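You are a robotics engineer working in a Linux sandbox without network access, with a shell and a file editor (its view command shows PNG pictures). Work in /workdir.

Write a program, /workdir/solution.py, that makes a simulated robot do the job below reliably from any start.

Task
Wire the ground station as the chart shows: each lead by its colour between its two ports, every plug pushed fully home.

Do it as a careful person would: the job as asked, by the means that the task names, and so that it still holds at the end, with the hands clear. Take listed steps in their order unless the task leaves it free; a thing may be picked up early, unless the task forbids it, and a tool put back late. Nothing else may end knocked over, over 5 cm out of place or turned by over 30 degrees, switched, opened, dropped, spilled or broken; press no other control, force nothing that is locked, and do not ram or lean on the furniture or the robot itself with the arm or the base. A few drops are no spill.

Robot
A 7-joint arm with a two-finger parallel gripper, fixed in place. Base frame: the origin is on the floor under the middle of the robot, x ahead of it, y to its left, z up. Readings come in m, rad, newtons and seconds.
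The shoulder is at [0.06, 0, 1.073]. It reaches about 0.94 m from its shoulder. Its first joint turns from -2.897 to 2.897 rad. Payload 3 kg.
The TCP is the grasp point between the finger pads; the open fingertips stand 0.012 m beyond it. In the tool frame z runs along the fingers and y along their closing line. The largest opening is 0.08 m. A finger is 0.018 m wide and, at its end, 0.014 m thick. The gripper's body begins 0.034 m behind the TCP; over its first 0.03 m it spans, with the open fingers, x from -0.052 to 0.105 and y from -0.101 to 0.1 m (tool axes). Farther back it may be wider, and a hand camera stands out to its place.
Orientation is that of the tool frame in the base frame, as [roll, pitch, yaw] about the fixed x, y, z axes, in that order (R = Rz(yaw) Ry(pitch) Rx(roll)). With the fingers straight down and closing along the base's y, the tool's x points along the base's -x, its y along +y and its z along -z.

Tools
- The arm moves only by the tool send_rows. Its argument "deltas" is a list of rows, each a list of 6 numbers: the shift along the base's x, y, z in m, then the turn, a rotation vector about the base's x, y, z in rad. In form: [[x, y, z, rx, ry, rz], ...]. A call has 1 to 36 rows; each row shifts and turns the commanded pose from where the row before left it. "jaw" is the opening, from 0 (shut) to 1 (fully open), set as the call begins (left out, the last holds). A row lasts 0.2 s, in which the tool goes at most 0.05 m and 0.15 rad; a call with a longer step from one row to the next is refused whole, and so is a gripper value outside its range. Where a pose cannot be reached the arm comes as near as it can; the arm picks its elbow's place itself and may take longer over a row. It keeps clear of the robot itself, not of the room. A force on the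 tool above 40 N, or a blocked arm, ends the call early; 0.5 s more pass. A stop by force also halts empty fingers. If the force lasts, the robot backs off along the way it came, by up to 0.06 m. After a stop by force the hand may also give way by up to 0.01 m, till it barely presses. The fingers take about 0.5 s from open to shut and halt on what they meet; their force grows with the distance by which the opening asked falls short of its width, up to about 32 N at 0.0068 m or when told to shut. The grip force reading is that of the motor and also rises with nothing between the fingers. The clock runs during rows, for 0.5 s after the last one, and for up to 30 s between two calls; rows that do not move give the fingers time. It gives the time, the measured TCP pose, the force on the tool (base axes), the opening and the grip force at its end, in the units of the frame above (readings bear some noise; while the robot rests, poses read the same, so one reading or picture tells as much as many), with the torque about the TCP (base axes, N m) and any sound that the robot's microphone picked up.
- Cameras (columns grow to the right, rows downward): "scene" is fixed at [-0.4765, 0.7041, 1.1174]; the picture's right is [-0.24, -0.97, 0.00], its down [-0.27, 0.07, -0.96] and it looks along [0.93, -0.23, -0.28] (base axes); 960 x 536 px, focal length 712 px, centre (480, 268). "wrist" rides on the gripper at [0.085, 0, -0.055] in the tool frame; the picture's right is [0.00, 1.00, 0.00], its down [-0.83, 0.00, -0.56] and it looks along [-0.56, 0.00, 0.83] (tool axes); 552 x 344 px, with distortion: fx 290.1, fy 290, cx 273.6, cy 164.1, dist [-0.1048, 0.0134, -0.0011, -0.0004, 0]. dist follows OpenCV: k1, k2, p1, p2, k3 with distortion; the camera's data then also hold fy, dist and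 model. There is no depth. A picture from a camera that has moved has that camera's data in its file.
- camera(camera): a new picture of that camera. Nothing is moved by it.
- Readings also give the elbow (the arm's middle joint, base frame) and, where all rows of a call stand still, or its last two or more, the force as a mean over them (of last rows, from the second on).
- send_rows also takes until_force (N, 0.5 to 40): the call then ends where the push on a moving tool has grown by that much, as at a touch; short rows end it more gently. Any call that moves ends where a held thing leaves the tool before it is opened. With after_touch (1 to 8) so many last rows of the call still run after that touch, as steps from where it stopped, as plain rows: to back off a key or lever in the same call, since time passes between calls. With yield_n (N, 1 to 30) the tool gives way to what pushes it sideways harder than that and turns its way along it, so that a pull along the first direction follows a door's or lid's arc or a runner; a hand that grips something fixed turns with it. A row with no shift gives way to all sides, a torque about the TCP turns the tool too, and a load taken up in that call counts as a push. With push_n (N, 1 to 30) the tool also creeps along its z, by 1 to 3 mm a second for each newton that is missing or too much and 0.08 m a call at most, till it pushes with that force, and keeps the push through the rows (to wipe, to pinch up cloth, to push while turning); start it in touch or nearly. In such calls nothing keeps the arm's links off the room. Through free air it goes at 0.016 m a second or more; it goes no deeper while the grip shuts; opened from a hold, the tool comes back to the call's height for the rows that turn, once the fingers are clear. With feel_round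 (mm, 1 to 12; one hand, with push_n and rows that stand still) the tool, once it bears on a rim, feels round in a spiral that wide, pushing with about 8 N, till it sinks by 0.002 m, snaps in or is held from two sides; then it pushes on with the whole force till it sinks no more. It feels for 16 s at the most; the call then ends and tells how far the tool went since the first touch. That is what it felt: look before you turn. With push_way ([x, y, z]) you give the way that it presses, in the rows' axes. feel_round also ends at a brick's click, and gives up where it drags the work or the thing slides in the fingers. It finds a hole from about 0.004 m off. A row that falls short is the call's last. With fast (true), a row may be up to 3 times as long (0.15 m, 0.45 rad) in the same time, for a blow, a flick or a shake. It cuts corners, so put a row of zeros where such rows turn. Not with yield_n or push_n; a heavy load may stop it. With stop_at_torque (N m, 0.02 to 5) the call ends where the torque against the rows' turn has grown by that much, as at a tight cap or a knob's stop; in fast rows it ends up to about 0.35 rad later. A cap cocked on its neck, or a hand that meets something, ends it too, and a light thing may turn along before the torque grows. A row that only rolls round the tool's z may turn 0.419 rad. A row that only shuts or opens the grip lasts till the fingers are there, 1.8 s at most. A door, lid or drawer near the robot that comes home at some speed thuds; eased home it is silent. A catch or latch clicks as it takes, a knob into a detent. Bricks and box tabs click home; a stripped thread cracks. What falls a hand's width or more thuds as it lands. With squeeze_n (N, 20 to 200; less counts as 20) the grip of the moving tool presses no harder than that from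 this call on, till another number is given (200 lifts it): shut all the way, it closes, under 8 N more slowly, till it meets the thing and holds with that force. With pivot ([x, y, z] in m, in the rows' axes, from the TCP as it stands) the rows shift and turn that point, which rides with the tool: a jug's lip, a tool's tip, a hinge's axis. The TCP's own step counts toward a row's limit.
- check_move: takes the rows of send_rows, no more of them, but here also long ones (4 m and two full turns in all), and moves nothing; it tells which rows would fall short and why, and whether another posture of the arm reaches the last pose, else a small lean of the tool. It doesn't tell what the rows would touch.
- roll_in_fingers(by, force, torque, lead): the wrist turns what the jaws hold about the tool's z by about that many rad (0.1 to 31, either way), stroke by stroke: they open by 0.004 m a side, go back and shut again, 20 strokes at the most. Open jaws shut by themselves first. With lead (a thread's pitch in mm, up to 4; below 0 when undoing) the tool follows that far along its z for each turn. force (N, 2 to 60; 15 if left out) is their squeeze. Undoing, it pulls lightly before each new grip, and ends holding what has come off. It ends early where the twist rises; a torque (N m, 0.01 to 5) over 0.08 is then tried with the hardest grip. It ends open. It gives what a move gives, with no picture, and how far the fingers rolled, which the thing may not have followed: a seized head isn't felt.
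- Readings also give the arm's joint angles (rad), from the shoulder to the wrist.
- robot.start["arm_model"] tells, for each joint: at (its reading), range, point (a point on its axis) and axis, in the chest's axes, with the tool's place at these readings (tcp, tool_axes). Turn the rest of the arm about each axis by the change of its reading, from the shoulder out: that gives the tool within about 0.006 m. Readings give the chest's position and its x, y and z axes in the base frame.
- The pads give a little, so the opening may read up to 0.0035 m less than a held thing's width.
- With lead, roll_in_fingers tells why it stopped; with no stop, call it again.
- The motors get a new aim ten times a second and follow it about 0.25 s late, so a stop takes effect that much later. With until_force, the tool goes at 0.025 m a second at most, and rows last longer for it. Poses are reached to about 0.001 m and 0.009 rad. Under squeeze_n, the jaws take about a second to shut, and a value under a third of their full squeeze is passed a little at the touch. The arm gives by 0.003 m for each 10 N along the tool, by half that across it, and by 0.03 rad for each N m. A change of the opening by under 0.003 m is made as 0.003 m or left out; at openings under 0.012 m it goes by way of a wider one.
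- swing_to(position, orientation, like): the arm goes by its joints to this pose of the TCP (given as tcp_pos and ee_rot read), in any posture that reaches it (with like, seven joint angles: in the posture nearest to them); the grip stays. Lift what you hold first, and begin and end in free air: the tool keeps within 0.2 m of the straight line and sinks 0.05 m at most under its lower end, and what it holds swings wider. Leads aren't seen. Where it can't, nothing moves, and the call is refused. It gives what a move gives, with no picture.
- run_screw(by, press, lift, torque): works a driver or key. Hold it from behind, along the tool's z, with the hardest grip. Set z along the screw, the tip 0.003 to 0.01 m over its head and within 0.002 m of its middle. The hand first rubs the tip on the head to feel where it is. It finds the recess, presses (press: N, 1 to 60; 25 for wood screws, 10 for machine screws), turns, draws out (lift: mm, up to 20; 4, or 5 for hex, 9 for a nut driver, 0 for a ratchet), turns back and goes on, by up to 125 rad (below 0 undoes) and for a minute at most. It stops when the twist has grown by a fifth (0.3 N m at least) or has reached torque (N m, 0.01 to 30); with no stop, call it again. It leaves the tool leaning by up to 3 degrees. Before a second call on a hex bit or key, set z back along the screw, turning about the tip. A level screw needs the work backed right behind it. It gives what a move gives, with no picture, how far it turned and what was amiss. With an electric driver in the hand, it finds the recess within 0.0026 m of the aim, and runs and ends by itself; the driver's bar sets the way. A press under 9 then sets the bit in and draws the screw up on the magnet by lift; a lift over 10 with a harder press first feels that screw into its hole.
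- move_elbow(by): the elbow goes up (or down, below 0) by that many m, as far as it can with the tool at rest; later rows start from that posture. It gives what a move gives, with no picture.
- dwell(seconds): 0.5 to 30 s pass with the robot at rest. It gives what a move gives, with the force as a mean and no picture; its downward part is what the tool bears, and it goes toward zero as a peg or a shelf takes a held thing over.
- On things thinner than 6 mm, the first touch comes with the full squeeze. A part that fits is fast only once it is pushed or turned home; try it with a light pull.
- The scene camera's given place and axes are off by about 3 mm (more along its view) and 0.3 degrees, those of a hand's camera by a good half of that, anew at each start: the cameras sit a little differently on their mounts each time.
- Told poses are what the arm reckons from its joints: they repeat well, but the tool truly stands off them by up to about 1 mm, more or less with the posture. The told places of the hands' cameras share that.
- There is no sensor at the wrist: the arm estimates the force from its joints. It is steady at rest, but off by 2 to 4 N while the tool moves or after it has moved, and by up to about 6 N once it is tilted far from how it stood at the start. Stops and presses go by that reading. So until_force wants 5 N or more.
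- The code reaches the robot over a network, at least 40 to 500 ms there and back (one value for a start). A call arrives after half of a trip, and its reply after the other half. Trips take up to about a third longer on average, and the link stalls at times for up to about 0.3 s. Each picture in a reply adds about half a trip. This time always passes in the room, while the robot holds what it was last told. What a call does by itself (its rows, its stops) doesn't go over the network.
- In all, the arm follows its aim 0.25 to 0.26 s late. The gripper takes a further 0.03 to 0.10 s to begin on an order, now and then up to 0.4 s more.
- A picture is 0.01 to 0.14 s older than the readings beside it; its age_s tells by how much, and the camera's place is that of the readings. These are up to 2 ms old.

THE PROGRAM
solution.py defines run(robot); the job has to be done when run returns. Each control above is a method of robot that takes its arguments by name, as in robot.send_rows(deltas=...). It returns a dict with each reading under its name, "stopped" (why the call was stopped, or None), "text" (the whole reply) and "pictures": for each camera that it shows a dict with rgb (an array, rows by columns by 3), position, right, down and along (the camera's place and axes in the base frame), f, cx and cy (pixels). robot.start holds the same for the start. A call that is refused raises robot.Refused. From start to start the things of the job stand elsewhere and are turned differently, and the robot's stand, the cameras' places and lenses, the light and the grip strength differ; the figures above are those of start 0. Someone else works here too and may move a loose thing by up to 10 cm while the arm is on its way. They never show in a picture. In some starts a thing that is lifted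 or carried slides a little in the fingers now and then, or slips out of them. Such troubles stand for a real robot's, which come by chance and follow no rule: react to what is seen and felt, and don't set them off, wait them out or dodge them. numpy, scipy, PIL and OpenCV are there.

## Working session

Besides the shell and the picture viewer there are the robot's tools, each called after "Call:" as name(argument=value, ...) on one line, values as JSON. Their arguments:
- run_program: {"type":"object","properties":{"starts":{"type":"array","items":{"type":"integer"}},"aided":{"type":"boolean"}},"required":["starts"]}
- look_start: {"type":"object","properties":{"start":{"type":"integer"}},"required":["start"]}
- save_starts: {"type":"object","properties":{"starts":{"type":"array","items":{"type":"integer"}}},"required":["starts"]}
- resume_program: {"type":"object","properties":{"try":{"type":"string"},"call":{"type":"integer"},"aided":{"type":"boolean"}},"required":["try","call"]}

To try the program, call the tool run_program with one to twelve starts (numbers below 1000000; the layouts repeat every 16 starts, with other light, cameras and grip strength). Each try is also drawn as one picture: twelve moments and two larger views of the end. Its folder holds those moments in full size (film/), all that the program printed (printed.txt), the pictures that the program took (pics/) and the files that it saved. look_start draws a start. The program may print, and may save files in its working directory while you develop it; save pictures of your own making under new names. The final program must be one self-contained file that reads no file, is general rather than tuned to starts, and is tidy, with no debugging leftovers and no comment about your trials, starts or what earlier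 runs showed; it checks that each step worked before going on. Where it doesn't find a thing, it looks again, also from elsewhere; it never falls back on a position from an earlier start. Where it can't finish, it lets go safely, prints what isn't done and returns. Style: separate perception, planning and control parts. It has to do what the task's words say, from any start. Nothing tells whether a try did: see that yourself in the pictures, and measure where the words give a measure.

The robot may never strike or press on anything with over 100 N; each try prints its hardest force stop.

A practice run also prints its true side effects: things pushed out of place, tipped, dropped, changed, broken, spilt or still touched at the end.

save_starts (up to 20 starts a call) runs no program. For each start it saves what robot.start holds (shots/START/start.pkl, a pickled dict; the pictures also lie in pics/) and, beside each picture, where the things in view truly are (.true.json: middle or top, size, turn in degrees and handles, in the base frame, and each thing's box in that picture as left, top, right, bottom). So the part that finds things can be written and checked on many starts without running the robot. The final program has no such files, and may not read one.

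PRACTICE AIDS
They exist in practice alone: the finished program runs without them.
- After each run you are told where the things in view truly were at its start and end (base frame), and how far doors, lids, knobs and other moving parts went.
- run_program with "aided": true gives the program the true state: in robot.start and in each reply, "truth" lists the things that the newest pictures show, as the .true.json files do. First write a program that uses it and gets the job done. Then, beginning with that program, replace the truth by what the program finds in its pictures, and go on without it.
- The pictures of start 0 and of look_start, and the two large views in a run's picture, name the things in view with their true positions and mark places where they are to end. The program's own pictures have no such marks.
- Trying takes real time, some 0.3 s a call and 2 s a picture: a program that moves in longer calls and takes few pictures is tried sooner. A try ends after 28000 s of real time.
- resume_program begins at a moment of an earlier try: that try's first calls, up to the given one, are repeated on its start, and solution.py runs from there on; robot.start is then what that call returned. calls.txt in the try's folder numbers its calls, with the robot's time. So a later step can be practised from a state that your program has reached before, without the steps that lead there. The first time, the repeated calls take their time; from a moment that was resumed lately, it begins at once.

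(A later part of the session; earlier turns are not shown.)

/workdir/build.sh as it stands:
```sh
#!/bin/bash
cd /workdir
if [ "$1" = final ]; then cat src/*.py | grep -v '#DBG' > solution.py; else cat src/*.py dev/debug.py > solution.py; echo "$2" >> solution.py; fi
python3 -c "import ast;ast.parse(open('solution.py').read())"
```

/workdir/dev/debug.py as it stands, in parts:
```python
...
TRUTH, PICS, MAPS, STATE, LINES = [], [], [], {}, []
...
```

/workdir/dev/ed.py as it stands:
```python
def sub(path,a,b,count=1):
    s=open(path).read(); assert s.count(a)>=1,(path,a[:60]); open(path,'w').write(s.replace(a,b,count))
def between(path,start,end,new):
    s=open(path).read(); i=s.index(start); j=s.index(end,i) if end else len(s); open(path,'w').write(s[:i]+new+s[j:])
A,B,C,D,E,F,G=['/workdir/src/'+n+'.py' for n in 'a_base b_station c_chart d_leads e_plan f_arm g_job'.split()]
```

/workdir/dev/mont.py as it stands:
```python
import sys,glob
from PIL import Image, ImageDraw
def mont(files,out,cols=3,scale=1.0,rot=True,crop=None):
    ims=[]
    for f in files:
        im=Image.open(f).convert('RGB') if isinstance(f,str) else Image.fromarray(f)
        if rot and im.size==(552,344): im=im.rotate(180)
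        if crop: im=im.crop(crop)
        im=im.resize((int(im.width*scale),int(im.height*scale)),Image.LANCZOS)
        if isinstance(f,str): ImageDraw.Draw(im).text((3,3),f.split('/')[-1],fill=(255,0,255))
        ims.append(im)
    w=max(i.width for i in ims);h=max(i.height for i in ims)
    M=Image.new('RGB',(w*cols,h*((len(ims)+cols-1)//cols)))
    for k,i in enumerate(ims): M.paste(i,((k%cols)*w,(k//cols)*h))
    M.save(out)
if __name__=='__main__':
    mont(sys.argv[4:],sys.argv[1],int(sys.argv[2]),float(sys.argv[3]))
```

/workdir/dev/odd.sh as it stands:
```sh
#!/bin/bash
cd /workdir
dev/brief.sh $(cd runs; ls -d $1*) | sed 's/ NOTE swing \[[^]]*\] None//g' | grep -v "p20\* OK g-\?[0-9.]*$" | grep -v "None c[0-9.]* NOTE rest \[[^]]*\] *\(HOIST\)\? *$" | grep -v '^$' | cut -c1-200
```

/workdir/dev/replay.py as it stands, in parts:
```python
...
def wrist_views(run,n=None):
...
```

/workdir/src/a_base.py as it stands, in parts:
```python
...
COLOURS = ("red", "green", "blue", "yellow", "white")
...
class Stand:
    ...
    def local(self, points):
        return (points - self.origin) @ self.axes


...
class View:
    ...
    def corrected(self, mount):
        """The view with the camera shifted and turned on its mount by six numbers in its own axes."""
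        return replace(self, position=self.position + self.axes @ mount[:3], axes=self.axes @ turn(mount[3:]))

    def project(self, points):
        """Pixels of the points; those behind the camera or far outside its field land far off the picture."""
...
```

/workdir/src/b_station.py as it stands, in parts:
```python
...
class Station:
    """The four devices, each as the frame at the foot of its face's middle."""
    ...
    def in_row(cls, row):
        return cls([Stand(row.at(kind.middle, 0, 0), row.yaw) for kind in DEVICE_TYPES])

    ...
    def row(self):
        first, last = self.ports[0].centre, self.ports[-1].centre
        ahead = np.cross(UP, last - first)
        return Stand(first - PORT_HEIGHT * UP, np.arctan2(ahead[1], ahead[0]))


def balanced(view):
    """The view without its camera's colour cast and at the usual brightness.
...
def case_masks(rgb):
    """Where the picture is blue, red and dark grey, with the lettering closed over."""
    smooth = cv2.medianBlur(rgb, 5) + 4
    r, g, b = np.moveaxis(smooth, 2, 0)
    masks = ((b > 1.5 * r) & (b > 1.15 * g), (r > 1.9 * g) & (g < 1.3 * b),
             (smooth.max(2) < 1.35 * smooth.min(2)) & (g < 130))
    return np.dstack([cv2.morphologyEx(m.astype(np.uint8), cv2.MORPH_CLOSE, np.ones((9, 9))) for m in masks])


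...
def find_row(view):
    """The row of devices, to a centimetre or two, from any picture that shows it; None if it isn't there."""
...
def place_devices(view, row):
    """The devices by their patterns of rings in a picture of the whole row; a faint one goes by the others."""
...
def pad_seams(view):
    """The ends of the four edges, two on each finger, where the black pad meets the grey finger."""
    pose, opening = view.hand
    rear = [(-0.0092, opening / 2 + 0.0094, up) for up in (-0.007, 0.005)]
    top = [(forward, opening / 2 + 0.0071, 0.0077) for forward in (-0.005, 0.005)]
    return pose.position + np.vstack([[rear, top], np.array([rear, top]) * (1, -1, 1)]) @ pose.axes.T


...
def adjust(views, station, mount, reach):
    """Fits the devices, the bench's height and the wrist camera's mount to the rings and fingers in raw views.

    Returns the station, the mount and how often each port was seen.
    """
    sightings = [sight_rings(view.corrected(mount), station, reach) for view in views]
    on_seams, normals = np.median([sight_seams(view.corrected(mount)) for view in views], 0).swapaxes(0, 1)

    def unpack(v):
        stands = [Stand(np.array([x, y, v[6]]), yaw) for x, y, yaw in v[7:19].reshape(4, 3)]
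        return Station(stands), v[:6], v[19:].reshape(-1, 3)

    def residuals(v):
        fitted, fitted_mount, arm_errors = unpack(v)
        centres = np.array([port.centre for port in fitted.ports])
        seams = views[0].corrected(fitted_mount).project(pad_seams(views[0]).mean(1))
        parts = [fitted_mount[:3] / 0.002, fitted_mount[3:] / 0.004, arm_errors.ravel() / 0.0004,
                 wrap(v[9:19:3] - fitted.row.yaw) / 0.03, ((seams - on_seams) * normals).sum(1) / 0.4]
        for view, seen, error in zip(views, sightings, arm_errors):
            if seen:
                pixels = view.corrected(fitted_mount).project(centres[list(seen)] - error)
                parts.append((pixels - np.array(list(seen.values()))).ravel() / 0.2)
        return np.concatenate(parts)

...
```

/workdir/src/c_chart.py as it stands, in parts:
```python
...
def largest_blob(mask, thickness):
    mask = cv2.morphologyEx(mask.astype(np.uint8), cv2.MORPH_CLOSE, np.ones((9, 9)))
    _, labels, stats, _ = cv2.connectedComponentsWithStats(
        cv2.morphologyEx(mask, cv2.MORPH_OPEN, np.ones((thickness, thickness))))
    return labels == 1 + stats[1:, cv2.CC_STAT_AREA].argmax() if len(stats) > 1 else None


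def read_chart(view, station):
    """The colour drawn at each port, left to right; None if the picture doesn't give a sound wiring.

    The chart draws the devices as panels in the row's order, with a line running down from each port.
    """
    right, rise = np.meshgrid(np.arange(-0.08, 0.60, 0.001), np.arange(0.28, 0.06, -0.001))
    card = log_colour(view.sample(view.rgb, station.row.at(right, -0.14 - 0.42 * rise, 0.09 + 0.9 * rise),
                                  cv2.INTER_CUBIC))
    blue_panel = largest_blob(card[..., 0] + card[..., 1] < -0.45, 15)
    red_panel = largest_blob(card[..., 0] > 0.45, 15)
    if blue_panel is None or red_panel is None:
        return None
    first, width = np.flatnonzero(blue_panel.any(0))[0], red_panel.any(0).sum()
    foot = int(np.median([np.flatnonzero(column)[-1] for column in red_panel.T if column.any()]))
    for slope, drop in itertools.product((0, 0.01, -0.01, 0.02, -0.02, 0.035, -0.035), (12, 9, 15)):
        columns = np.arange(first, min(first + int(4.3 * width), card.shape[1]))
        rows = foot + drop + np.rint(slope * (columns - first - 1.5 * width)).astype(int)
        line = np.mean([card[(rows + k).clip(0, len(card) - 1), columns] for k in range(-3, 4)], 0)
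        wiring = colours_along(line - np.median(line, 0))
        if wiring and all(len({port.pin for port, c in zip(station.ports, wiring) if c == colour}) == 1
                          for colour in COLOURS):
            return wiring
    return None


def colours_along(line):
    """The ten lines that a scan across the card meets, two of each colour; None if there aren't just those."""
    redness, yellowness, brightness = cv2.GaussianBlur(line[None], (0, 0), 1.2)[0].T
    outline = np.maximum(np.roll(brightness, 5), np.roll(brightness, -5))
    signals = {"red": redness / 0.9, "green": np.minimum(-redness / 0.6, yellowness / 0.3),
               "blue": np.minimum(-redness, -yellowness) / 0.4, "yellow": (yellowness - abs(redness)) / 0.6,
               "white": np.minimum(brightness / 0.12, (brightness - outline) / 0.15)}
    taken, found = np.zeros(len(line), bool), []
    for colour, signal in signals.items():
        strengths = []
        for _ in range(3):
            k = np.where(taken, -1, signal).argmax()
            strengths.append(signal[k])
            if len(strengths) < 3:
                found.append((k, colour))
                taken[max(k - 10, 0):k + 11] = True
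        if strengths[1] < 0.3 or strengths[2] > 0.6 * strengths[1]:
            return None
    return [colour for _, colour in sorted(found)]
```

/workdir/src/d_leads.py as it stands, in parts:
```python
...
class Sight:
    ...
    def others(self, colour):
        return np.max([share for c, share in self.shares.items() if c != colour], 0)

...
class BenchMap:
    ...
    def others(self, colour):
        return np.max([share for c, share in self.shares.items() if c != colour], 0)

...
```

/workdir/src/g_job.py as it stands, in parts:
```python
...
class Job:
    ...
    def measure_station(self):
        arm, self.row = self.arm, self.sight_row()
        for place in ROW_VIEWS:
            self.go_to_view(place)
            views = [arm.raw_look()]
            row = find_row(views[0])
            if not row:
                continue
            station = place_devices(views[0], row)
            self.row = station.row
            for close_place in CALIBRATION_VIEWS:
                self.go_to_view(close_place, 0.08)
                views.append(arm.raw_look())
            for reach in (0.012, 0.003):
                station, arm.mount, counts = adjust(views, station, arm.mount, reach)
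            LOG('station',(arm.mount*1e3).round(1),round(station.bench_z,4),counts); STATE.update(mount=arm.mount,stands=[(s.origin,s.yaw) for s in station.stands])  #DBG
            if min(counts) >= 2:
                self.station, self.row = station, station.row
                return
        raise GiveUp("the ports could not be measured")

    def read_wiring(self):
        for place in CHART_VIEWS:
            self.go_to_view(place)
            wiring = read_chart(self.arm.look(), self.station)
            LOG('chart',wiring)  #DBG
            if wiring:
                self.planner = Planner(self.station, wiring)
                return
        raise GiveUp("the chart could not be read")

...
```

```bash
cd /workdir/dev && python3 - <<'E'
from ed import *
sub(B,'''    Returns the station, the mount and how often each port was seen.
''','''    A device that wasn't seen falls in line with the others.
    Returns the station, the mount and how often each port was seen.
''')
sub(B,'''        seams = views[0].corrected(fitted_mount).project(pad_seams(views[0]).mean(1))
        parts = [fitted_mount[:3] / 0.002, fitted_mount[3:] / 0.004, arm_errors.ravel() / 0.0004,
''','''        seams = views[0].corrected(fitted_mount).project(pad_seams(views[0]).mean(1))
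        out_of_line = centres - [port.centre for port in Station.in_row(fitted.row).ports]
        parts = [fitted_mount[:3] / 0.002, fitted_mount[3:] / 0.004, arm_errors.ravel() / 0.0004,
                 out_of_line.ravel() / 0.02,
''')
sub(G,'for reach in (0.012, 0.003):','for reach in (0.012, 0.008, 0.003):')
E
cd /workdir; ./build.sh final; cat > dev/t19.py <<'E'
from replay import *
import time
run='/workdir/runs/042_start280'; V=wrist_views(run,28)
for bal in (0,1):
  for k in (0,9,18):
    views=[S.balanced(v) if bal else S.replace(v,rgb=v.rgb.astype(np.float32)) for v in V[k:k+9]]
    st=S.place_devices(views[0],S.find_row(views[0])); mount=np.zeros(6); t=time.time()
    for reach in (0.012,0.008,0.003):
        st,mount,counts=S.adjust(views,st,mount,reach)
    print(bal,mount,counts,np.array([[*s.origin[:2],s.yaw] for s in st.stands]).ravel(),round(time.time()-t,1))
E
cd dev; python3 t19.py; cd ..; ./build.sh dev ""
```

```text
0 [-0.0004  0.0011  0.0015 -0.0069 -0.0024  0.0003] [5, 5, 4, 6, 4, 4, 6, 4, 4, 5] [ 0.6857  0.1692 -0.0022  0.6854  0.0111 -0.0026  0.685  -0.165  -0.0021  0.6848 -0.335  -0.001 ] 3.2
0 [-0.0003  0.0011  0.0015 -0.0071 -0.0023  0.0011] [5, 3, 4, 6, 4, 5, 6, 4, 4, 4] [ 0.686   0.1692 -0.0022  0.6855  0.011  -0.004   0.685  -0.1651 -0.0018  0.6847 -0.3351 -0.001 ] 3.1
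0 [-0.0004  0.0011  0.0015 -0.0071 -0.0023  0.    ] [4, 3, 4, 6, 4, 4, 5, 3, 3, 4] [ 0.6855  0.1692 -0.002   0.6853  0.0112 -0.0013  0.6851 -0.1649 -0.0006  0.685  -0.3349  0.0008] 2.6
1 [-0.0004  0.0011  0.0015 -0.0071 -0.0022  0.0004] [5, 5, 4, 6, 4, 4, 6, 4, 4, 5] [ 0.6857  0.1692 -0.0019  0.6854  0.0111 -0.0024  0.6851 -0.165  -0.002   0.6848 -0.3349 -0.002 ] 2.3
1 [-0.0003  0.0011  0.0015 -0.007  -0.0024  0.001 ] [5, 3, 4, 6, 4, 5, 6, 4, 4, 4] [ 0.6859  0.1693 -0.004   0.6854  0.011  -0.0033  0.685  -0.1651 -0.0018  0.6847 -0.3351 -0.0021] 2.2
1 [-0.0003  0.0011  0.0015 -0.0069 -0.0025  0.0002] [4, 3, 4, 6, 4, 4, 5, 3, 3, 4] [ 0.6856  0.1692 -0.0023  0.6853  0.0111 -0.002   0.6851 -0.1649 -0.0008  0.685  -0.335   0.    ] 2.4
```

Call:
run_program(starts=[8,1097,1044,280])

```text
start 8: the program ran to its end; ended at 32 s after 28 calls; force stops 0; side effects: none; picture: runs/053_start8/film.png
truly, at the start (base frame, m): red lead middle [0.433, 0.198, 0.743]; red plug middle [0.556, 0.188, 0.746], turned -109.0 degrees; red plug middle [0.537, 0.131, 0.746], turned -109.0 degrees; white lead middle [0.513, 0.036, 0.743]; white plug middle [0.631, 0.079, 0.746], turned -84.0 degrees; white plug middle [0.637, 0.019, 0.746], turned -84.0 degrees; green lead middle [0.442, -0.085, 0.743]; green plug middle [0.564, -0.069, 0.746], turned -96.0 degrees; green plug middle [0.558, -0.129, 0.746], turned -96.0 degrees; yellow lead middle [0.426, -0.25, 0.744]; yellow plug middle [0.543, -0.203, 0.746], turned -83.0 degrees; yellow plug middle [0.549, -0.255, 0.746], turned -77.0 degrees; blue lead middle [0.43, -0.307, 0.744]; blue plug middle [0.553, -0.332, 0.746], turned -114.0 degrees; blue plug middle [0.523, -0.383, 0.746], turned -117.0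 degrees
truly, at the end (base frame, m): red lead middle [0.433, 0.198, 0.743]; red plug middle [0.556, 0.188, 0.746], turned -109.0 degrees; red plug middle [0.537, 0.131, 0.746], turned -109.0 degrees; white lead middle [0.513, 0.036, 0.743]; white plug middle [0.631, 0.079, 0.746], turned -84.0 degrees; white plug middle [0.637, 0.019, 0.746], turned -84.0 degrees; green lead middle [0.442, -0.085, 0.743]; green plug middle [0.564, -0.069, 0.746], turned -96.0 degrees; green plug middle [0.558, -0.129, 0.746], turned -96.0 degrees; yellow lead middle [0.426, -0.25, 0.744]; yellow plug middle [0.543, -0.203, 0.746], turned -83.0 degrees; yellow plug middle [0.549, -0.255, 0.746], turned -77.0 degrees; blue lead middle [0.43, -0.307, 0.744]; blue plug middle [0.553, -0.332, 0.746], turned -114.0 degrees; blue plug middle [0.523, -0.383, 0.746], turned -117.0 degrees
Not finished, as the chart could not be read: no lead is plugged in.
seated None t 31.5 surveys 0

start 1097: the program ran to its end; ended at 1023 s after 407 calls; force stops 0; side effects: none; picture: runs/053_start1097/film.png
truly, at the start (base frame, m): red lead middle [0.13, 0.485, 0.743]; red plug middle [0.157, 0.606, 0.746], turned -25.0 degrees; red plug middle [0.209, 0.578, 0.746], turned -29.0 degrees; white lead middle [0.231, 0.497, 0.743]; white plug middle [0.293, 0.606, 0.746], turned -39.0 degrees; white plug middle [0.337, 0.565, 0.746], turned -45.0 degrees; green lead middle [0.299, 0.387, 0.743]; green plug middle [0.372, 0.486, 0.746], turned -51.0 degrees; green plug middle [0.41, 0.44, 0.746], turned -51.0 degrees; yellow lead middle [0.225, 0.294, 0.741]; yellow plug middle [0.297, 0.397, 0.747], turned -48.0 degrees; yellow plug middle [0.336, 0.352, 0.746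], turned -49.0 degrees; blue lead middle [0.385, 0.156, 0.742]; blue plug middle [0.453, 0.259, 0.746], turned -48.0 degrees; blue plug middle [0.494, 0.214, 0.746], turned -48.0 degrees
truly, at the end (base frame, m): red lead middle [0.422, 0.393, 0.758]; red plug middle [0.392, 0.556, 0.776], turned -45.0 degrees; red plug middle [0.587, 0.361, 0.776], turned -45.0 degrees; white lead middle [0.493, 0.307, 0.767]; white plug middle [0.623, 0.329, 0.776], turned -45.0 degrees; white plug middle [0.518, 0.433, 0.776], turned 82.0 degrees; green lead middle [0.207, 0.593, 0.766]; green plug middle [0.327, 0.621, 0.776], turned 154.0 degrees; green plug middle [0.231, 0.718, 0.776], turned -45.0 degrees; yellow lead middle [0.315, 0.516, 0.758]; yellow plug middle [0.267, 0.685, 0.776], turned -45.0 degrees; yellow plug middle [0.486, 0.466, 0.776], turned -45.0 degrees; blue lead middle [0.323, 0.463, 0.756]; blue plug middle [0.36, 0.589, 0.776], turned -45.0 degrees; blue plug middle [0.452, 0.497, 0.776], turned -45.0 degrees
All five leads are wired as the chart shows.
seated 10 t 1023.1 surveys 14

start 1044: the program ran to its end; ended at 795 s after 401 calls; force stops 0; side effects: none; picture: runs/053_start1044/film.png
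truly, at the start (base frame, m): red lead middle [0.033, 0.517, 0.743]; red plug middle [0.063, 0.636, 0.746], turned -29.0 degrees; red plug middle [0.116, 0.607, 0.746], turned -29.0 degrees; white lead middle [0.137, 0.433, 0.744]; white plug middle [0.165, 0.555, 0.746], turned -24.0 degrees; white plug middle [0.219, 0.529, 0.746], turned -30.0 degrees; green lead middle [0.182, 0.392, 0.743]; green plug middle [0.245, 0.497, 0.746], turned -41.0 degrees; green plug middle [0.287, 0.456, 0.746], turned -45.0 degrees; yellow lead middle [0.309, 0.31, 0.743]; yellow plug middle [0.356, 0.427, 0.746], turned -36.0 degrees; yellow plug middle [0.404, 0.392, 0.746], turned -36.0 degrees; blue lead middle [0.345, 0.173, 0.743]; blue plug middle [0.389, 0.287, 0.746], turned -35.0 degrees; blue plug middle [0.438, 0.253, 0.746], turned -35.0 degrees
truly, at the end (base frame, m): red lead middle [0.358, 0.398, 0.768]; red plug middle [0.517, 0.361, 0.776], turned -45.0 degrees; red plug middle [0.322, 0.556, 0.776], turned -45.0 degrees; white lead middle [0.422, 0.307, 0.767]; white plug middle [0.552, 0.329, 0.776], turned -45.0 degrees; white plug middle [0.448, 0.433, 0.776], turned -82.0 degrees; green lead middle [0.126, 0.589, 0.756]; green plug middle [0.16, 0.717, 0.776], turned -45.0 degrees; green plug middle [0.257, 0.621, 0.776], turned -45.0 degrees; yellow lead middle [0.244, 0.516, 0.759]; yellow plug middle [0.196, 0.685, 0.776], turned -45.0 degrees; yellow plug middle [0.415, 0.466, 0.776], turned -46.0 degrees; blue lead middle [0.255, 0.46, 0.757]; blue plug middle [0.289, 0.589, 0.776], turned -45.0 degrees; blue plug middle [0.381, 0.497, 0.776], turned -45.0 degrees
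All five leads are wired as the chart shows.
seated 10 t 794.9 surveys 14

start 280: the program ran to its end; ended at 895 s after 432 calls; force stops 0; side effects: none; picture: runs/053_start280/film.png
truly, at the start (base frame, m): red lead middle [0.433, 0.198, 0.743]; red plug middle [0.556, 0.188, 0.746], turned -109.0 degrees; red plug middle [0.537, 0.131, 0.746], turned -109.0 degrees; white lead middle [0.513, 0.036, 0.743]; white plug middle [0.631, 0.079, 0.746], turned -84.0 degrees; white plug middle [0.637, 0.019, 0.746], turned -84.0 degrees; green lead middle [0.442, -0.086, 0.743]; green plug middle [0.564, -0.069, 0.746], turned -97.0 degrees; green plug middle [0.557, -0.129, 0.746], turned -97.0 degrees; yellow lead middle [0.426, -0.251, 0.744]; yellow plug middle [0.543, -0.203, 0.746], turned -83.0 degrees; yellow plug middle [0.549, -0.255, 0.746], turned -78.0 degrees; blue lead middle [0.43, -0.307, 0.744]; blue plug middle [0.553, -0.332, 0.746], turned -114.0 degrees; blue plug middle [0.523, -0.383, 0.746], turned -117.0 degrees
truly, at the end (base frame, m): red lead middle [0.585, -0.171, 0.768]; red plug middle [0.671, -0.31, 0.776], turned -90.0 degrees; red plug middle [0.671, -0.034, 0.776], turned -90.0 degrees; white lead middle [0.565, -0.282, 0.767]; white plug middle [0.673, -0.358, 0.776], turned -90.0 degrees; white plug middle [0.673, -0.21, 0.776], turned 174.0 degrees; green lead middle [0.557, 0.126, 0.755]; green plug middle [0.671, 0.194, 0.776], turned -90.0 degrees; green plug middle [0.671, 0.058, 0.776], turned -90.0 degrees; yellow lead middle [0.588, -0.009, 0.765]; yellow plug middle [0.673, -0.164, 0.776], turned 90.0 degrees; yellow plug middle [0.673, 0.146, 0.776], turned -90.0 degrees; blue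 lead middle [0.555, -0.057, 0.763]; blue plug middle [0.671, 0.012, 0.776], turned 57.0 degrees; blue plug middle [0.671, -0.118, 0.776], turned -90.0 degrees
All five leads are wired as the chart shows.
seated 10 t 895.0 surveys 15
```

```bash
cd /workdir; ls runs | tail -20; cat runs/053_start8/log.txt | cut -c1-160 | grep -v " send" ; cd runs/053_start8/pics && python3 /workdir/dev/mont.py /tmp/m.png 2 1.2 $(ls *_wrist.png | tail -4) $(ls *_wrist.png | sed -n '6p;9p')
```

```text
041_start272
041_start273
041_start274
041_start275
041_start276
041_start277
041_start278
041_start279
042_start280
042_start281
042_start282
042_start283
042_start284
042_start285
042_start286
042_start287
053_start1044
053_start1097
053_start280
053_start8
  pic 0
  pic 1
  pic 2
  pic 3
  pic 4
  pic 5
  pic 6
  pic 7
  pic 8
station [ 1.7  0.8 -1.2 -0.7 -1.8 -0.4] 0.7414 [4, 4, 4, 6, 4, 5, 5, 4, 5, 4]
  pic 9
chart None
  pic 10
chart None
  pic 11
chart None
  pic 12
chart None
```

View /tmp/m.png

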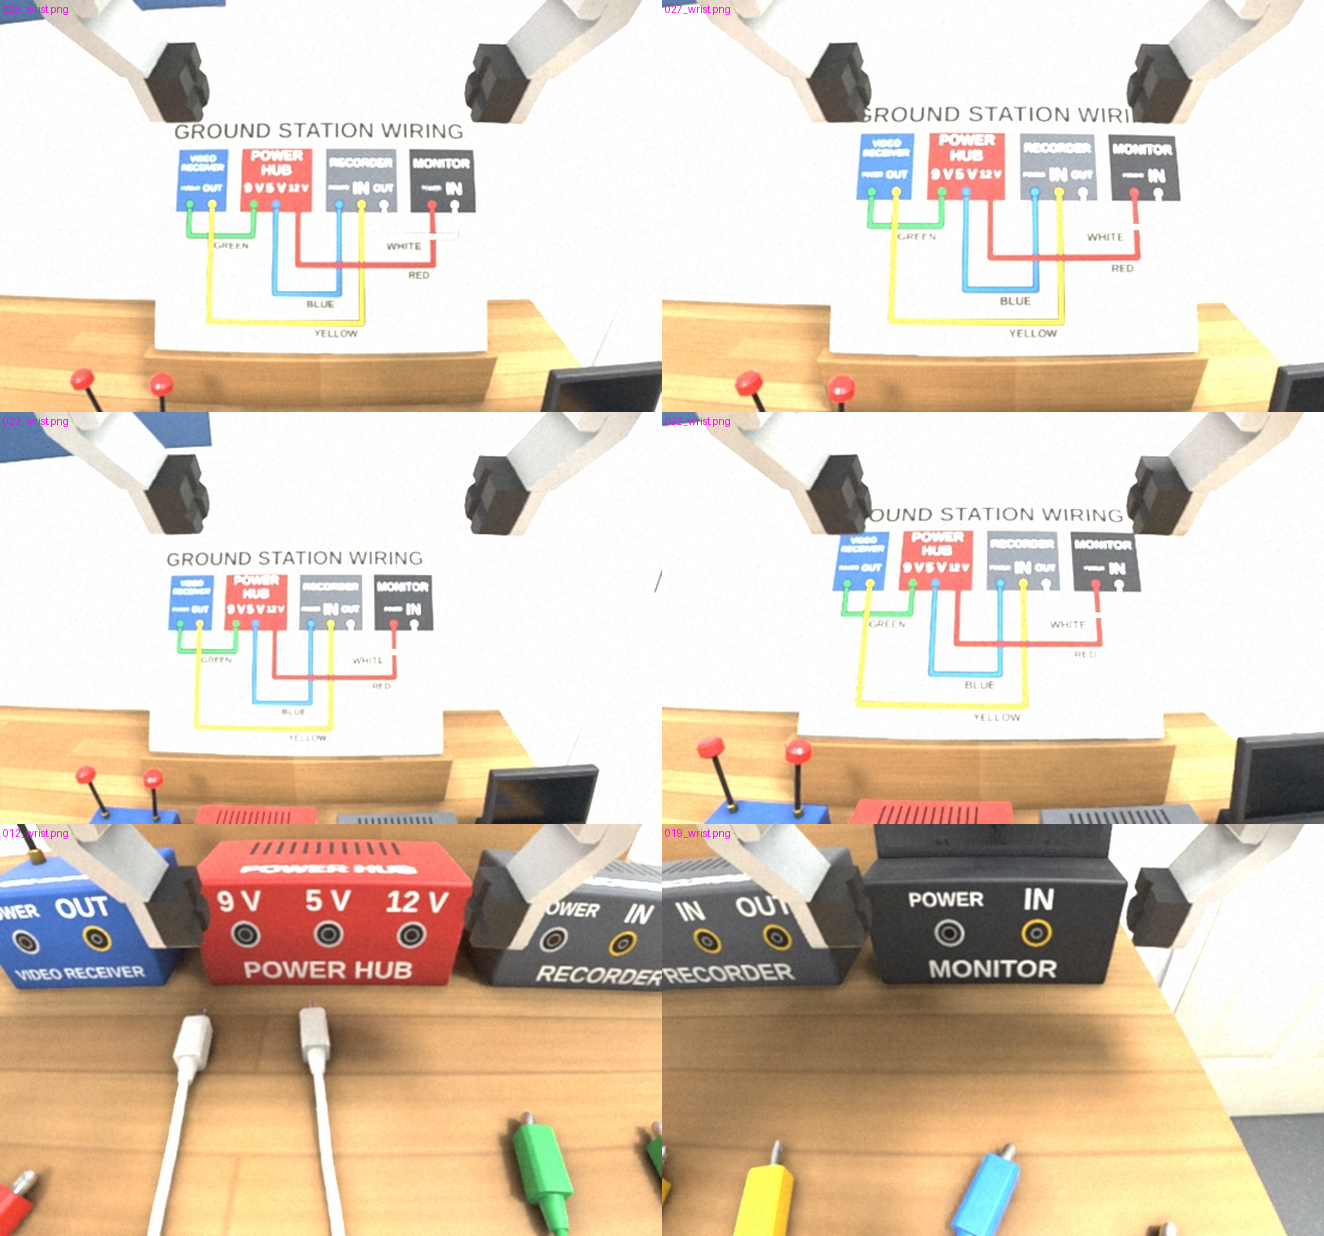

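```bash
cd /workdir/dev && python3 - <<'E'
from ed import *
sub(C,'''        wiring = colours_along(line - np.median(line, 0))
''','''        wiring = wiring_of(coloured_lines(line - np.median(line, 0)), station)
''')
sub(C,'''        if wiring and all(len({port.pin for port, c in zip(station.ports, wiring) if c == colour}) == 1
                          for colour in COLOURS):
            return wiring
''','''        if wiring:
            return wiring
''')
between(C,'def colours_along(line):',None,'''def coloured_lines(scan):
    """The colours of the lines that a scan across the card meets, by column; None unless there are two of each.

    The white ones are left out, as they vanish on a brightly lit card.
    """
    redness, yellowness, _ = cv2.GaussianBlur(scan[None], (0, 0), 1.2)[0].T
    signals = {"red": redness / 0.9, "green": np.minimum(-redness / 0.6, yellowness / 0.3),
               "blue": np.minimum(-redness, -yellowness) / 0.4, "yellow": (yellowness - abs(redness)) / 0.6}
    taken, lines = np.zeros(len(scan), bool), {}
    for colour, signal in signals.items():
        strengths = []
        for _ in range(3):
            k = np.where(taken, -1, signal).argmax()
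            strengths.append(signal[k])
            if len(strengths) < 3:
                lines[k] = colour
                taken[max(k - 10, 0):k + 11] = True
        if strengths[1] < 0.3 or strengths[2] > 0.6 * strengths[1]:
            return None
    return lines


def wiring_of(lines, station):
    """Gives the lines to the ports that are spaced as they are, and white to the other two; None if that is unsound."""
    if not lines:
        return None
    columns, places = sorted(lines), station.row.local(np.array([port.centre for port in station.ports]))[:, 0]

    def misfit(numbers):
        chosen = places[list(numbers)]
        return abs(np.polyval(np.polyfit(columns, chosen, 1), columns) - chosen).max()

    numbers = min(itertools.combinations(range(len(places)), len(lines)), key=misfit)
    wiring = [lines[columns[numbers.index(n)]] if n in numbers else "white" for n in range(len(places))]
    pins = {(colour, port.pin) for colour, port in zip(wiring, station.ports)}
    STATE['misfit'] = sorted(map(misfit, itertools.combinations(range(10), 8)))[:2]  #DBG
    return wiring if misfit(numbers) < 0.007 and len(pins) == len(COLOURS) else None
''')
sub(C,'''        line = np.mean([card[(rows + k).clip(0, len(card) - 1), columns] for k in range(-3, 4)], 0)
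        wiring = wiring_of(coloured_lines(line - np.median(line, 0)), station)''','''        scan = np.mean([card[(rows + k).clip(0, len(card) - 1), columns] for k in range(-3, 4)], 0)
        wiring = wiring_of(coloured_lines(scan - np.median(scan, 0)), station)''')
E
cd /workdir; ./build.sh dev ""; cat > dev/t20.py <<'E'
from replay import *
import os,collections
seen=set(); res=collections.Counter(); mis=[]
for run in sorted(glob.glob('/workdir/runs/0*'))[::-1]:
    n=int(run.split('start')[1])
    if n in seen or not os.path.exists(run+'/pics/000_scene.json') or int(run.split('/')[-1][:3])<13: continue
    seen.add(n)
    V=[S.balanced(v) for v in wrist_views(run,14 if n==8 else 11)]
    st=S.place_devices(V[0],S.find_row(V[0]))
    for v in V[9:]:
        S.STATE['misfit']=None
        w=S.read_chart(v,st); w=w and ''.join(c[0] for c in w); res[w]+=1; mis.append(S.STATE['misfit'] or [9,9])
        if n==8 or w!='gygbrbywrw': print(n,w,S.STATE['misfit'])
print(res); mis=np.array(mis); print(np.sort(mis[:,0])[-6:],np.sort(mis[:,1])[:6])
E
cd dev; python3 t20.py
```

```text
8 None None
8 None None
8 None None
8 None None
Counter({'gygbrbywrw': 93, None: 4})
[0.0038 0.0039 9.     9.     9.     9.    ] [0.0169 0.0169 0.0171 0.0173 0.0175 0.0175]
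```

```bash
cd /workdir/dev && cat > t21.py <<'E'
from replay import *
old=S.coloured_lines
def spy(scan):
    r,y,b=cv2.GaussianBlur(scan[None],(0,0),1.2)[0].T
    if not spy.done:
        c=np.hypot(r,y); ks=[k for k in range(3,len(c)-3) if c[k]>0.1 and c[k]==c[max(k-8,0):k+9].max()]
        print('  ',' '.join(f'{k}:({r[k]:.2f},{y[k]:.2f},{b[k]:.2f})' for k in ks)); spy.done=True
    return old(scan)
S.coloured_lines=spy
for run,n in (('053_start8',14),('053_start1097',11),('053_start1044',11),('053_start280',11),('028_start225',11),('013_start126',11)):
    V=[S.balanced(v) for v in wrist_views('/workdir/runs/'+run,n)]
    st=S.place_devices(V[0],S.find_row(V[0])); print(run)
    for v in V[9:]:
        spy.done=False; S.read_chart(v,st)
E
python3 t21.py
```

```text
053_start8
   15:(-0.56,0.38,-0.36) 43:(0.01,0.65,-0.23) 95:(-0.55,0.37,-0.34) 123:(-0.49,-0.14,-0.29) 150:(0.59,0.07,-0.48)
   16:(-0.61,0.28,-0.02) 44:(0.00,0.57,0.15) 54:(-0.30,-0.32,0.06) 84:(0.54,0.02,-0.05) 96:(-0.50,0.35,-0.01) 106:(0.56,0.01,-0.06) 133:(0.55,0.02,-0.05) 149:(0.65,0.01,-0.10)
   15:(-0.48,0.34,-0.33) 43:(0.00,0.56,-0.19) 96:(-0.51,0.34,-0.32) 123:(-0.43,-0.13,-0.26) 151:(0.52,0.06,-0.44)
   15:(-0.52,0.35,-0.34) 43:(0.00,0.62,-0.21) 95:(-0.53,0.34,-0.34) 123:(-0.49,-0.11,-0.26) 150:(0.57,0.06,-0.45)
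053_start1097
   15:(-0.60,0.38,-0.52) 41:(0.11,0.70,-0.24) 94:(-0.65,0.40,-0.55) 121:(-0.53,-0.52,-0.36) 148:(0.90,0.01,-0.54) 198:(-0.51,-0.49,-0.35) 225:(0.10,0.74,-0.10) 312:(0.88,0.02,-0.57)
053_start1044
   14:(-0.62,0.36,-0.61) 42:(0.13,0.70,-0.17) 94:(-0.67,0.40,-0.61) 121:(-0.54,-0.52,-0.39) 148:(0.91,-0.01,-0.58) 198:(-0.54,-0.51,-0.40) 225:(0.12,0.73,-0.12) 314:(0.95,0.01,-0.62)
053_start280
   16:(-0.67,0.36,-0.51) 44:(0.15,0.74,-0.14) 96:(-0.67,0.35,-0.53) 124:(-0.57,-0.50,-0.35) 151:(0.92,-0.01,-0.55) 201:(-0.56,-0.49,-0.35) 228:(0.14,0.77,-0.09) 315:(0.92,-0.02,-0.63)
028_start225
   16:(-0.67,0.37,-0.56) 44:(0.13,0.70,-0.12) 96:(-0.66,0.36,-0.55) 123:(-0.53,-0.50,-0.37) 150:(0.89,0.01,-0.58) 200:(-0.52,-0.50,-0.37) 228:(0.13,0.74,-0.13) 315:(0.90,-0.01,-0.56)
013_start126
   16:(-0.67,0.38,-0.55) 44:(0.12,0.75,-0.14) 95:(-0.69,0.38,-0.52) 123:(-0.54,-0.51,-0.39) 150:(0.92,-0.02,-0.57) 200:(-0.55,-0.49,-0.37) 228:(0.14,0.77,-0.20) 315:(0.92,-0.03,-0.65)
```

```bash
cd /workdir/dev && python3 - <<'E'
from ed import *
sub(C,'red_panel = largest_blob(card[..., 0] > 0.45, 15)','red_panel = largest_blob(card[..., 0] - 0.4 * card[..., 1] > 0.25, 15)')
sub(C,'"blue": np.minimum(-redness, -yellowness) / 0.4,','"blue": -(redness + yellowness),')
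sub(C,'cv2.MORPH_CLOSE, np.ones((9, 9)))\n    _, labels','cv2.MORPH_CLOSE, np.ones((11, 11)))\n    _, labels')
E
cd ..; ./build.sh dev ""; cd dev; python3 t21.py | head -6; python3 t20.py
cat > t22.py <<'E'
from replay import *
from mont import mont
ims=[];old=S.largest_blob
def spy(m,t):
    r=old(m,t); ims.append(np.dstack([m*255,r*255,r*255]).astype(np.uint8)); return r
S.largest_blob=spy
for run,n in (('053_start8',14),('053_start1044',11)):
    V=[S.balanced(v) for v in wrist_views('/workdir/runs/'+run,n)]
    st=S.place_devices(V[0],S.find_row(V[0]))
    for v in V[9:]: S.read_chart(v,st)
mont(ims,'/tmp/m.png',2,0.8,rot=False)
E
python3 t22.py
```

```text
053_start8
   15:(-0.56,0.38,-0.36) 43:(0.01,0.65,-0.23) 95:(-0.55,0.37,-0.34) 123:(-0.49,-0.14,-0.29) 150:(0.59,0.07,-0.48) 200:(-0.46,-0.12,-0.26) 228:(-0.00,0.63,-0.22) 315:(0.64,0.06,-0.50)
   15:(-0.57,0.37,-0.34) 44:(0.00,0.62,-0.21) 96:(-0.57,0.36,-0.33) 123:(-0.50,-0.09,-0.25) 150:(0.54,0.06,-0.43) 200:(-0.50,-0.08,-0.23) 228:(0.00,0.61,-0.21) 315:(0.53,0.06,-0.42)
   15:(-0.48,0.34,-0.33) 43:(0.00,0.56,-0.19) 96:(-0.51,0.35,-0.32) 123:(-0.43,-0.13,-0.26) 151:(0.51,0.07,-0.44) 201:(-0.44,-0.12,-0.26) 229:(-0.00,0.56,-0.19) 316:(0.51,0.05,-0.42)
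   15:(-0.52,0.35,-0.33) 43:(0.00,0.62,-0.21) 95:(-0.53,0.35,-0.34) 123:(-0.50,-0.11,-0.26) 150:(0.57,0.06,-0.45) 200:(-0.48,-0.10,-0.26) 227:(0.00,0.59,-0.21) 315:(0.54,0.05,-0.42)
053_start1097
8 gygbrbywrw [np.float64(0.0009337757577588812), np.float64(0.017480667723134807)]
8 gygbrbywrw [np.float64(0.0012037864567103207), np.float64(0.017024673163148846)]
8 gygbrbywrw [np.float64(0.0007276442032179697), np.float64(0.01839716291044538)]
8 gygbrbywrw [np.float64(0.000914621648622771), np.float64(0.01796433506293854)]
Counter({'gygbrbywrw': 97})
[0.0029 0.003  0.0035 0.0036 0.0038 0.0039] [0.0169 0.0169 0.017  0.0171 0.0173 0.0173]
```

View /tmp/m.png

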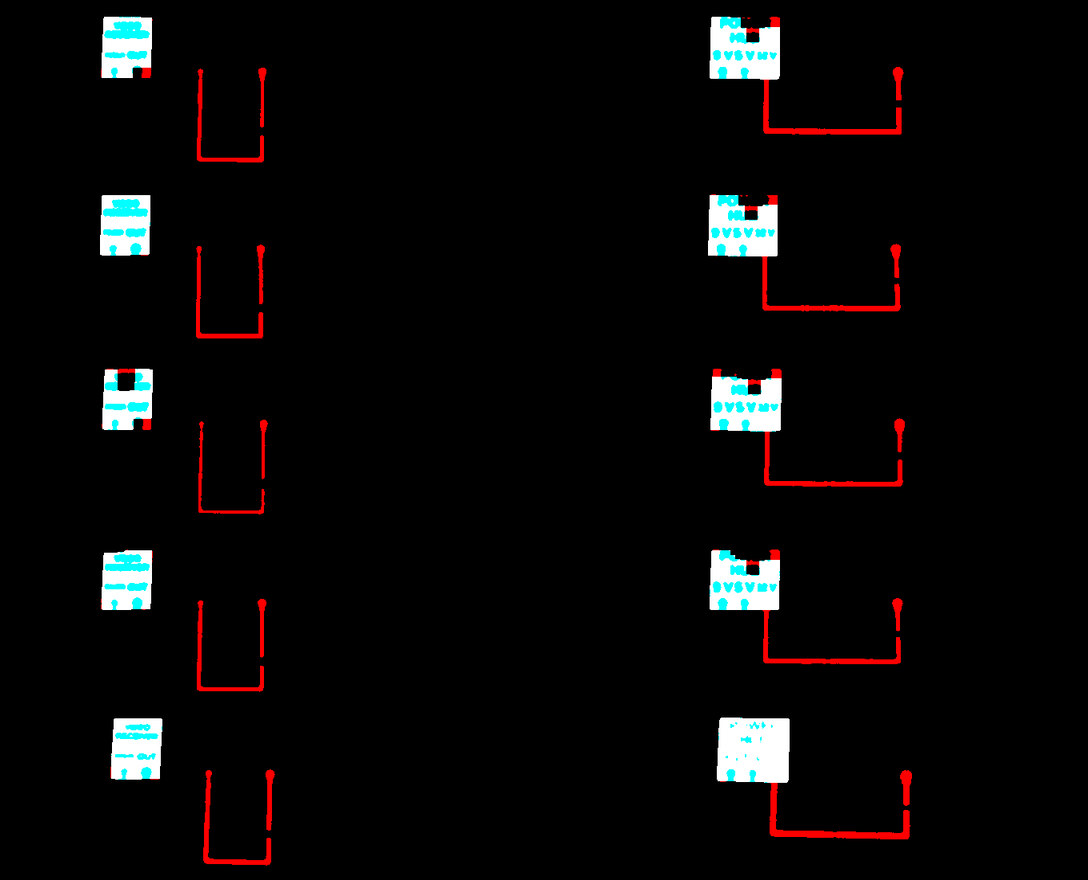

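```bash
cd /workdir/dev && python3 - <<'E'
from ed import *
sub(C,'cv2.MORPH_CLOSE, np.ones((11, 11)))\n    _, labels','cv2.MORPH_CLOSE, np.ones((13, 13)))\n    _, labels')
E
cd ..; ./build.sh dev ""; cd dev; python3 t20.py | tail -2; cd ..; dev/odd.sh 053
```

```text
Counter({'gygbrbywrw': 97})
[0.0029 0.003  0.0035 0.0036 0.0038 0.0039] [0.0169 0.0169 0.017  0.0171 0.0173 0.0173]
# 053_start1044
m9 4/4 white@-121>9 c0.1 NOTE HOIST [390. 108.] p20 p24* NOTE rock -0.06 OK g-0.5
m13 0/0 0:-0.2/93 1:-0.6/92 2:-0.2/93 3:0.2/94 4:-1.8/94 5:-1.2/93 6:-1.1/86 7:-1.3/94 8:-0.9/91 9:-1.0/93
# 053_start1097
m13 0/0 0:-0.2/93 1:-0.6/92 2:-0.3/91 3:0.0/93 4:-2.2/94 5:-0.8/94 6:-1.0/86 7:-0.6/92 8:-0.2/92 9:-1.1/94
# 053_start280
m14 0/0 0:-0.4/93 1:-0.8/92 2:-0.5/91 3:-0.5/92 4:-1.9/94 5:-1.1/93 6:-1.0/91 7:-1.6/94 8:-0.1/93 9:-1.0/94
# 053_start8
```

Call:
run_program(starts=[8,1174,1111,1040])

```text
start 8: the program ran to its end; ended at 1140 s after 560 calls; force stops 0; side effects: none; picture: runs/054_start8/film.png
truly, at the start (base frame, m): red lead middle [0.433, 0.198, 0.743]; red plug middle [0.556, 0.188, 0.746], turned -109.0 degrees; red plug middle [0.537, 0.131, 0.746], turned -109.0 degrees; white lead middle [0.513, 0.036, 0.743]; white plug middle [0.631, 0.079, 0.746], turned -84.0 degrees; white plug middle [0.637, 0.019, 0.746], turned -84.0 degrees; green lead middle [0.442, -0.085, 0.743]; green plug middle [0.564, -0.069, 0.746], turned -96.0 degrees; green plug middle [0.558, -0.129, 0.746], turned -96.0 degrees; yellow lead middle [0.426, -0.25, 0.744]; yellow plug middle [0.543, -0.203, 0.746], turned -83.0 degrees; yellow plug middle [0.549, -0.255, 0.746], turned -77.0 degrees; blue lead middle [0.43, -0.307, 0.744]; blue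 plug middle [0.553, -0.332, 0.746], turned -114.0 degrees; blue plug middle [0.523, -0.383, 0.746], turned -117.0 degrees
truly, at the end (base frame, m): red lead middle [0.584, -0.172, 0.767]; red plug middle [0.671, -0.31, 0.775], turned -90.0 degrees; red plug middle [0.671, -0.034, 0.776], turned -90.0 degrees; white lead middle [0.557, -0.282, 0.756]; white plug middle [0.673, -0.21, 0.776], turned -90.0 degrees; white plug middle [0.673, -0.358, 0.775], turned -90.0 degrees; green lead middle [0.556, 0.127, 0.754]; green plug middle [0.67, 0.194, 0.775], turned -90.0 degrees; green plug middle [0.671, 0.058, 0.776], turned -90.0 degrees; yellow lead middle [0.587, -0.007, 0.758]; yellow plug middle [0.672, 0.146, 0.776], turned -90.0 degrees; yellow plug middle [0.673, -0.164, 0.776], turned -90.0 degrees; blue lead middle [0.558, -0.063, 0.761]; blue plug middle [0.67, 0.012, 0.776], turned 156.0 degrees; blue plug middle [0.671, -0.118, 0.776], turned -90.0 degrees
All five leads are wired as the chart shows.
seated 10 t 1139.6 surveys 19

start 1174: the program ran to its end; ended at 954 s after 434 calls; force stops 0; side effects: none; picture: runs/054_start1174/film.png
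truly, at the start (base frame, m): red lead middle [0.112, 0.673, 0.743]; red plug middle [0.214, 0.743, 0.746], turned -70.0 degrees; red plug middle [0.234, 0.687, 0.746], turned -70.0 degrees; white lead middle [0.275, 0.522, 0.743]; white plug middle [0.291, 0.64, 0.746], turned -28.0 degrees; white plug middle [0.352, 0.628, 0.746], turned -25.0 degrees; green lead middle [0.265, 0.485, 0.745]; green plug middle [0.375, 0.542, 0.747], turned -79.0 degrees; green plug middle [0.389, 0.481, 0.746], turned -72.0 degrees; yellow lead middle [0.321, 0.295, 0.742]; yellow plug middle [0.338, 0.421, 0.746], turned -22.0 degrees; yellow plug middle [0.393, 0.396, 0.747], turned -19.0 degrees; blue lead middle [0.422, 0.364, 0.757]; blue plug middle [0.523, 0.424, 0.746], turned -84.0 degrees; blue plug middle [0.543, 0.372, 0.746], turned 2.0 degrees
truly, at the end (base frame, m): red lead middle [0.424, 0.462, 0.761]; red plug middle [0.392, 0.627, 0.776], turned -45.0 degrees; red plug middle [0.587, 0.432, 0.776], turned -45.0 degrees; white lead middle [0.491, 0.368, 0.755]; white plug middle [0.518, 0.504, 0.776], turned -45.0 degrees; white plug middle [0.623, 0.4, 0.776], turned -45.0 degrees; green lead middle [0.205, 0.672, 0.757]; green plug middle [0.327, 0.692, 0.776], turned -45.0 degrees; green plug middle [0.231, 0.788, 0.776], turned -45.0 degrees; yellow lead middle [0.315, 0.587, 0.757]; yellow plug middle [0.267, 0.756, 0.776], turned -45.0 degrees; yellow plug middle [0.486, 0.537, 0.776], turned -45.0 degrees; blue lead middle [0.327, 0.529, 0.758]; blue plug middle [0.36, 0.66, 0.776], turned -166.0 degrees; blue plug middle [0.452, 0.568, 0.776], turned -45.0 degrees
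All five leads are wired as the chart shows.
seated 10 t 953.6 surveys 15

start 1111: the program ran to its end; ended at 1232 s after 555 calls; force stops 0; side effects: none; picture: runs/054_start1111/film.png
truly, at the start (base frame, m): red lead middle [0.13, 0.524, 0.743]; red plug middle [0.224, 0.604, 0.746], turned -64.0 degrees; red plug middle [0.25, 0.55, 0.746], turned -64.0 degrees; white lead middle [0.259, 0.413, 0.743]; white plug middle [0.295, 0.533, 0.746], turned -31.0 degrees; white plug middle [0.346, 0.503, 0.746], turned -31.0 degrees; green lead middle [0.367, 0.372, 0.743]; green plug middle [0.437, 0.474, 0.746], turned -49.0 degrees; green plug middle [0.476, 0.429, 0.746], turned -49.0 degrees; yellow lead middle [0.462, 0.219, 0.744]; yellow plug middle [0.459, 0.343, 0.746], turned -12.0 degrees; yellow plug middle [0.517, 0.333, 0.746], turned -14.0 degrees; blue lead middle [0.514, 0.189, 0.744]; blue plug middle [0.613, 0.277, 0.746], turned -57.0 degrees; blue plug middle [0.624, 0.213, 0.746], turned -57.0 degrees
truly, at the end (base frame, m): red lead middle [0.46, 0.361, 0.762]; red plug middle [0.622, 0.326, 0.775], turned -45.0 degrees; red plug middle [0.428, 0.521, 0.776], turned -21.0 degrees; white lead middle [0.528, 0.272, 0.767]; white plug middle [0.658, 0.293, 0.776], turned -45.0 degrees; white plug middle [0.554, 0.398, 0.776], turned -25.0 degrees; green lead middle [0.234, 0.552, 0.755]; green plug middle [0.266, 0.682, 0.775], turned -45.0 degrees; green plug middle [0.363, 0.586, 0.776], turned -45.0 degrees; yellow lead middle [0.353, 0.483, 0.767]; yellow plug middle [0.521, 0.431, 0.776], turned 135.0 degrees; yellow plug middle [0.302, 0.65, 0.776], turned -45.0 degrees; blue lead middle [0.369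, 0.431, 0.766]; blue plug middle [0.487, 0.462, 0.776], turned 120.0 degrees; blue plug middle [0.395, 0.553, 0.776], turned -45.0 degrees
All five leads are wired as the chart shows.
seated 10 t 1231.5 surveys 21

start 1040: the program ran to its end; ended at 839 s after 423 calls; force stops 0; side effects: none; picture: runs/054_start1040/film.png
truly, at the start (base frame, m): red lead middle [0.127, 0.741, 0.743]; red plug middle [0.238, 0.794, 0.746], turned -78.0 degrees; red plug middle [0.25, 0.736, 0.746], turned -78.0 degrees; white lead middle [0.247, 0.607, 0.743]; white plug middle [0.339, 0.693, 0.746], turned -61.0 degrees; white plug middle [0.368, 0.64, 0.746], turned -61.0 degrees; green lead middle [0.322, 0.484, 0.743]; green plug middle [0.412, 0.568, 0.746], turned -61.0 degrees; green plug middle [0.441, 0.516, 0.746], turned -61.0 degrees; yellow lead middle [0.313, 0.341, 0.741]; yellow plug middle [0.37, 0.452, 0.746], turned -41.0 degrees; yellow plug middle [0.415, 0.413, 0.746], turned -41.0 degrees; blue lead middle [0.53, 0.271, 0.743]; blue plug middle [0.614, 0.362, 0.746], turned -57.0 degrees; blue plug middle [0.646, 0.311, 0.746], turned -57.0 degrees
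truly, at the end (base frame, m): red lead middle [0.5, 0.466, 0.767]; red plug middle [0.658, 0.432, 0.776], turned -45.0 degrees; red plug middle [0.463, 0.627, 0.776], turned -45.0 degrees; white lead middle [0.563, 0.377, 0.767]; white plug middle [0.694, 0.4, 0.776], turned -45.0 degrees; white plug middle [0.588, 0.503, 0.776], turned 45.0 degrees; green lead middle [0.268, 0.66, 0.756]; green plug middle [0.302, 0.788, 0.776], turned -45.0 degrees; green plug middle [0.398, 0.692, 0.776], turned -45.0 degrees; yellow lead middle [0.386, 0.587, 0.759]; yellow plug middle [0.337, 0.756, 0.776], turned -45.0 degrees; yellow plug middle [0.556, 0.537, 0.776], turned -45.0 degrees; blue lead middle [0.397, 0.53, 0.757]; blue plug middle [0.43, 0.66, 0.776], turned -45.0 degrees; blue plug middle [0.522, 0.568, 0.776], turned -45.0 degrees
All five leads are wired as the chart shows.
seated 10 t 838.6 surveys 15
```

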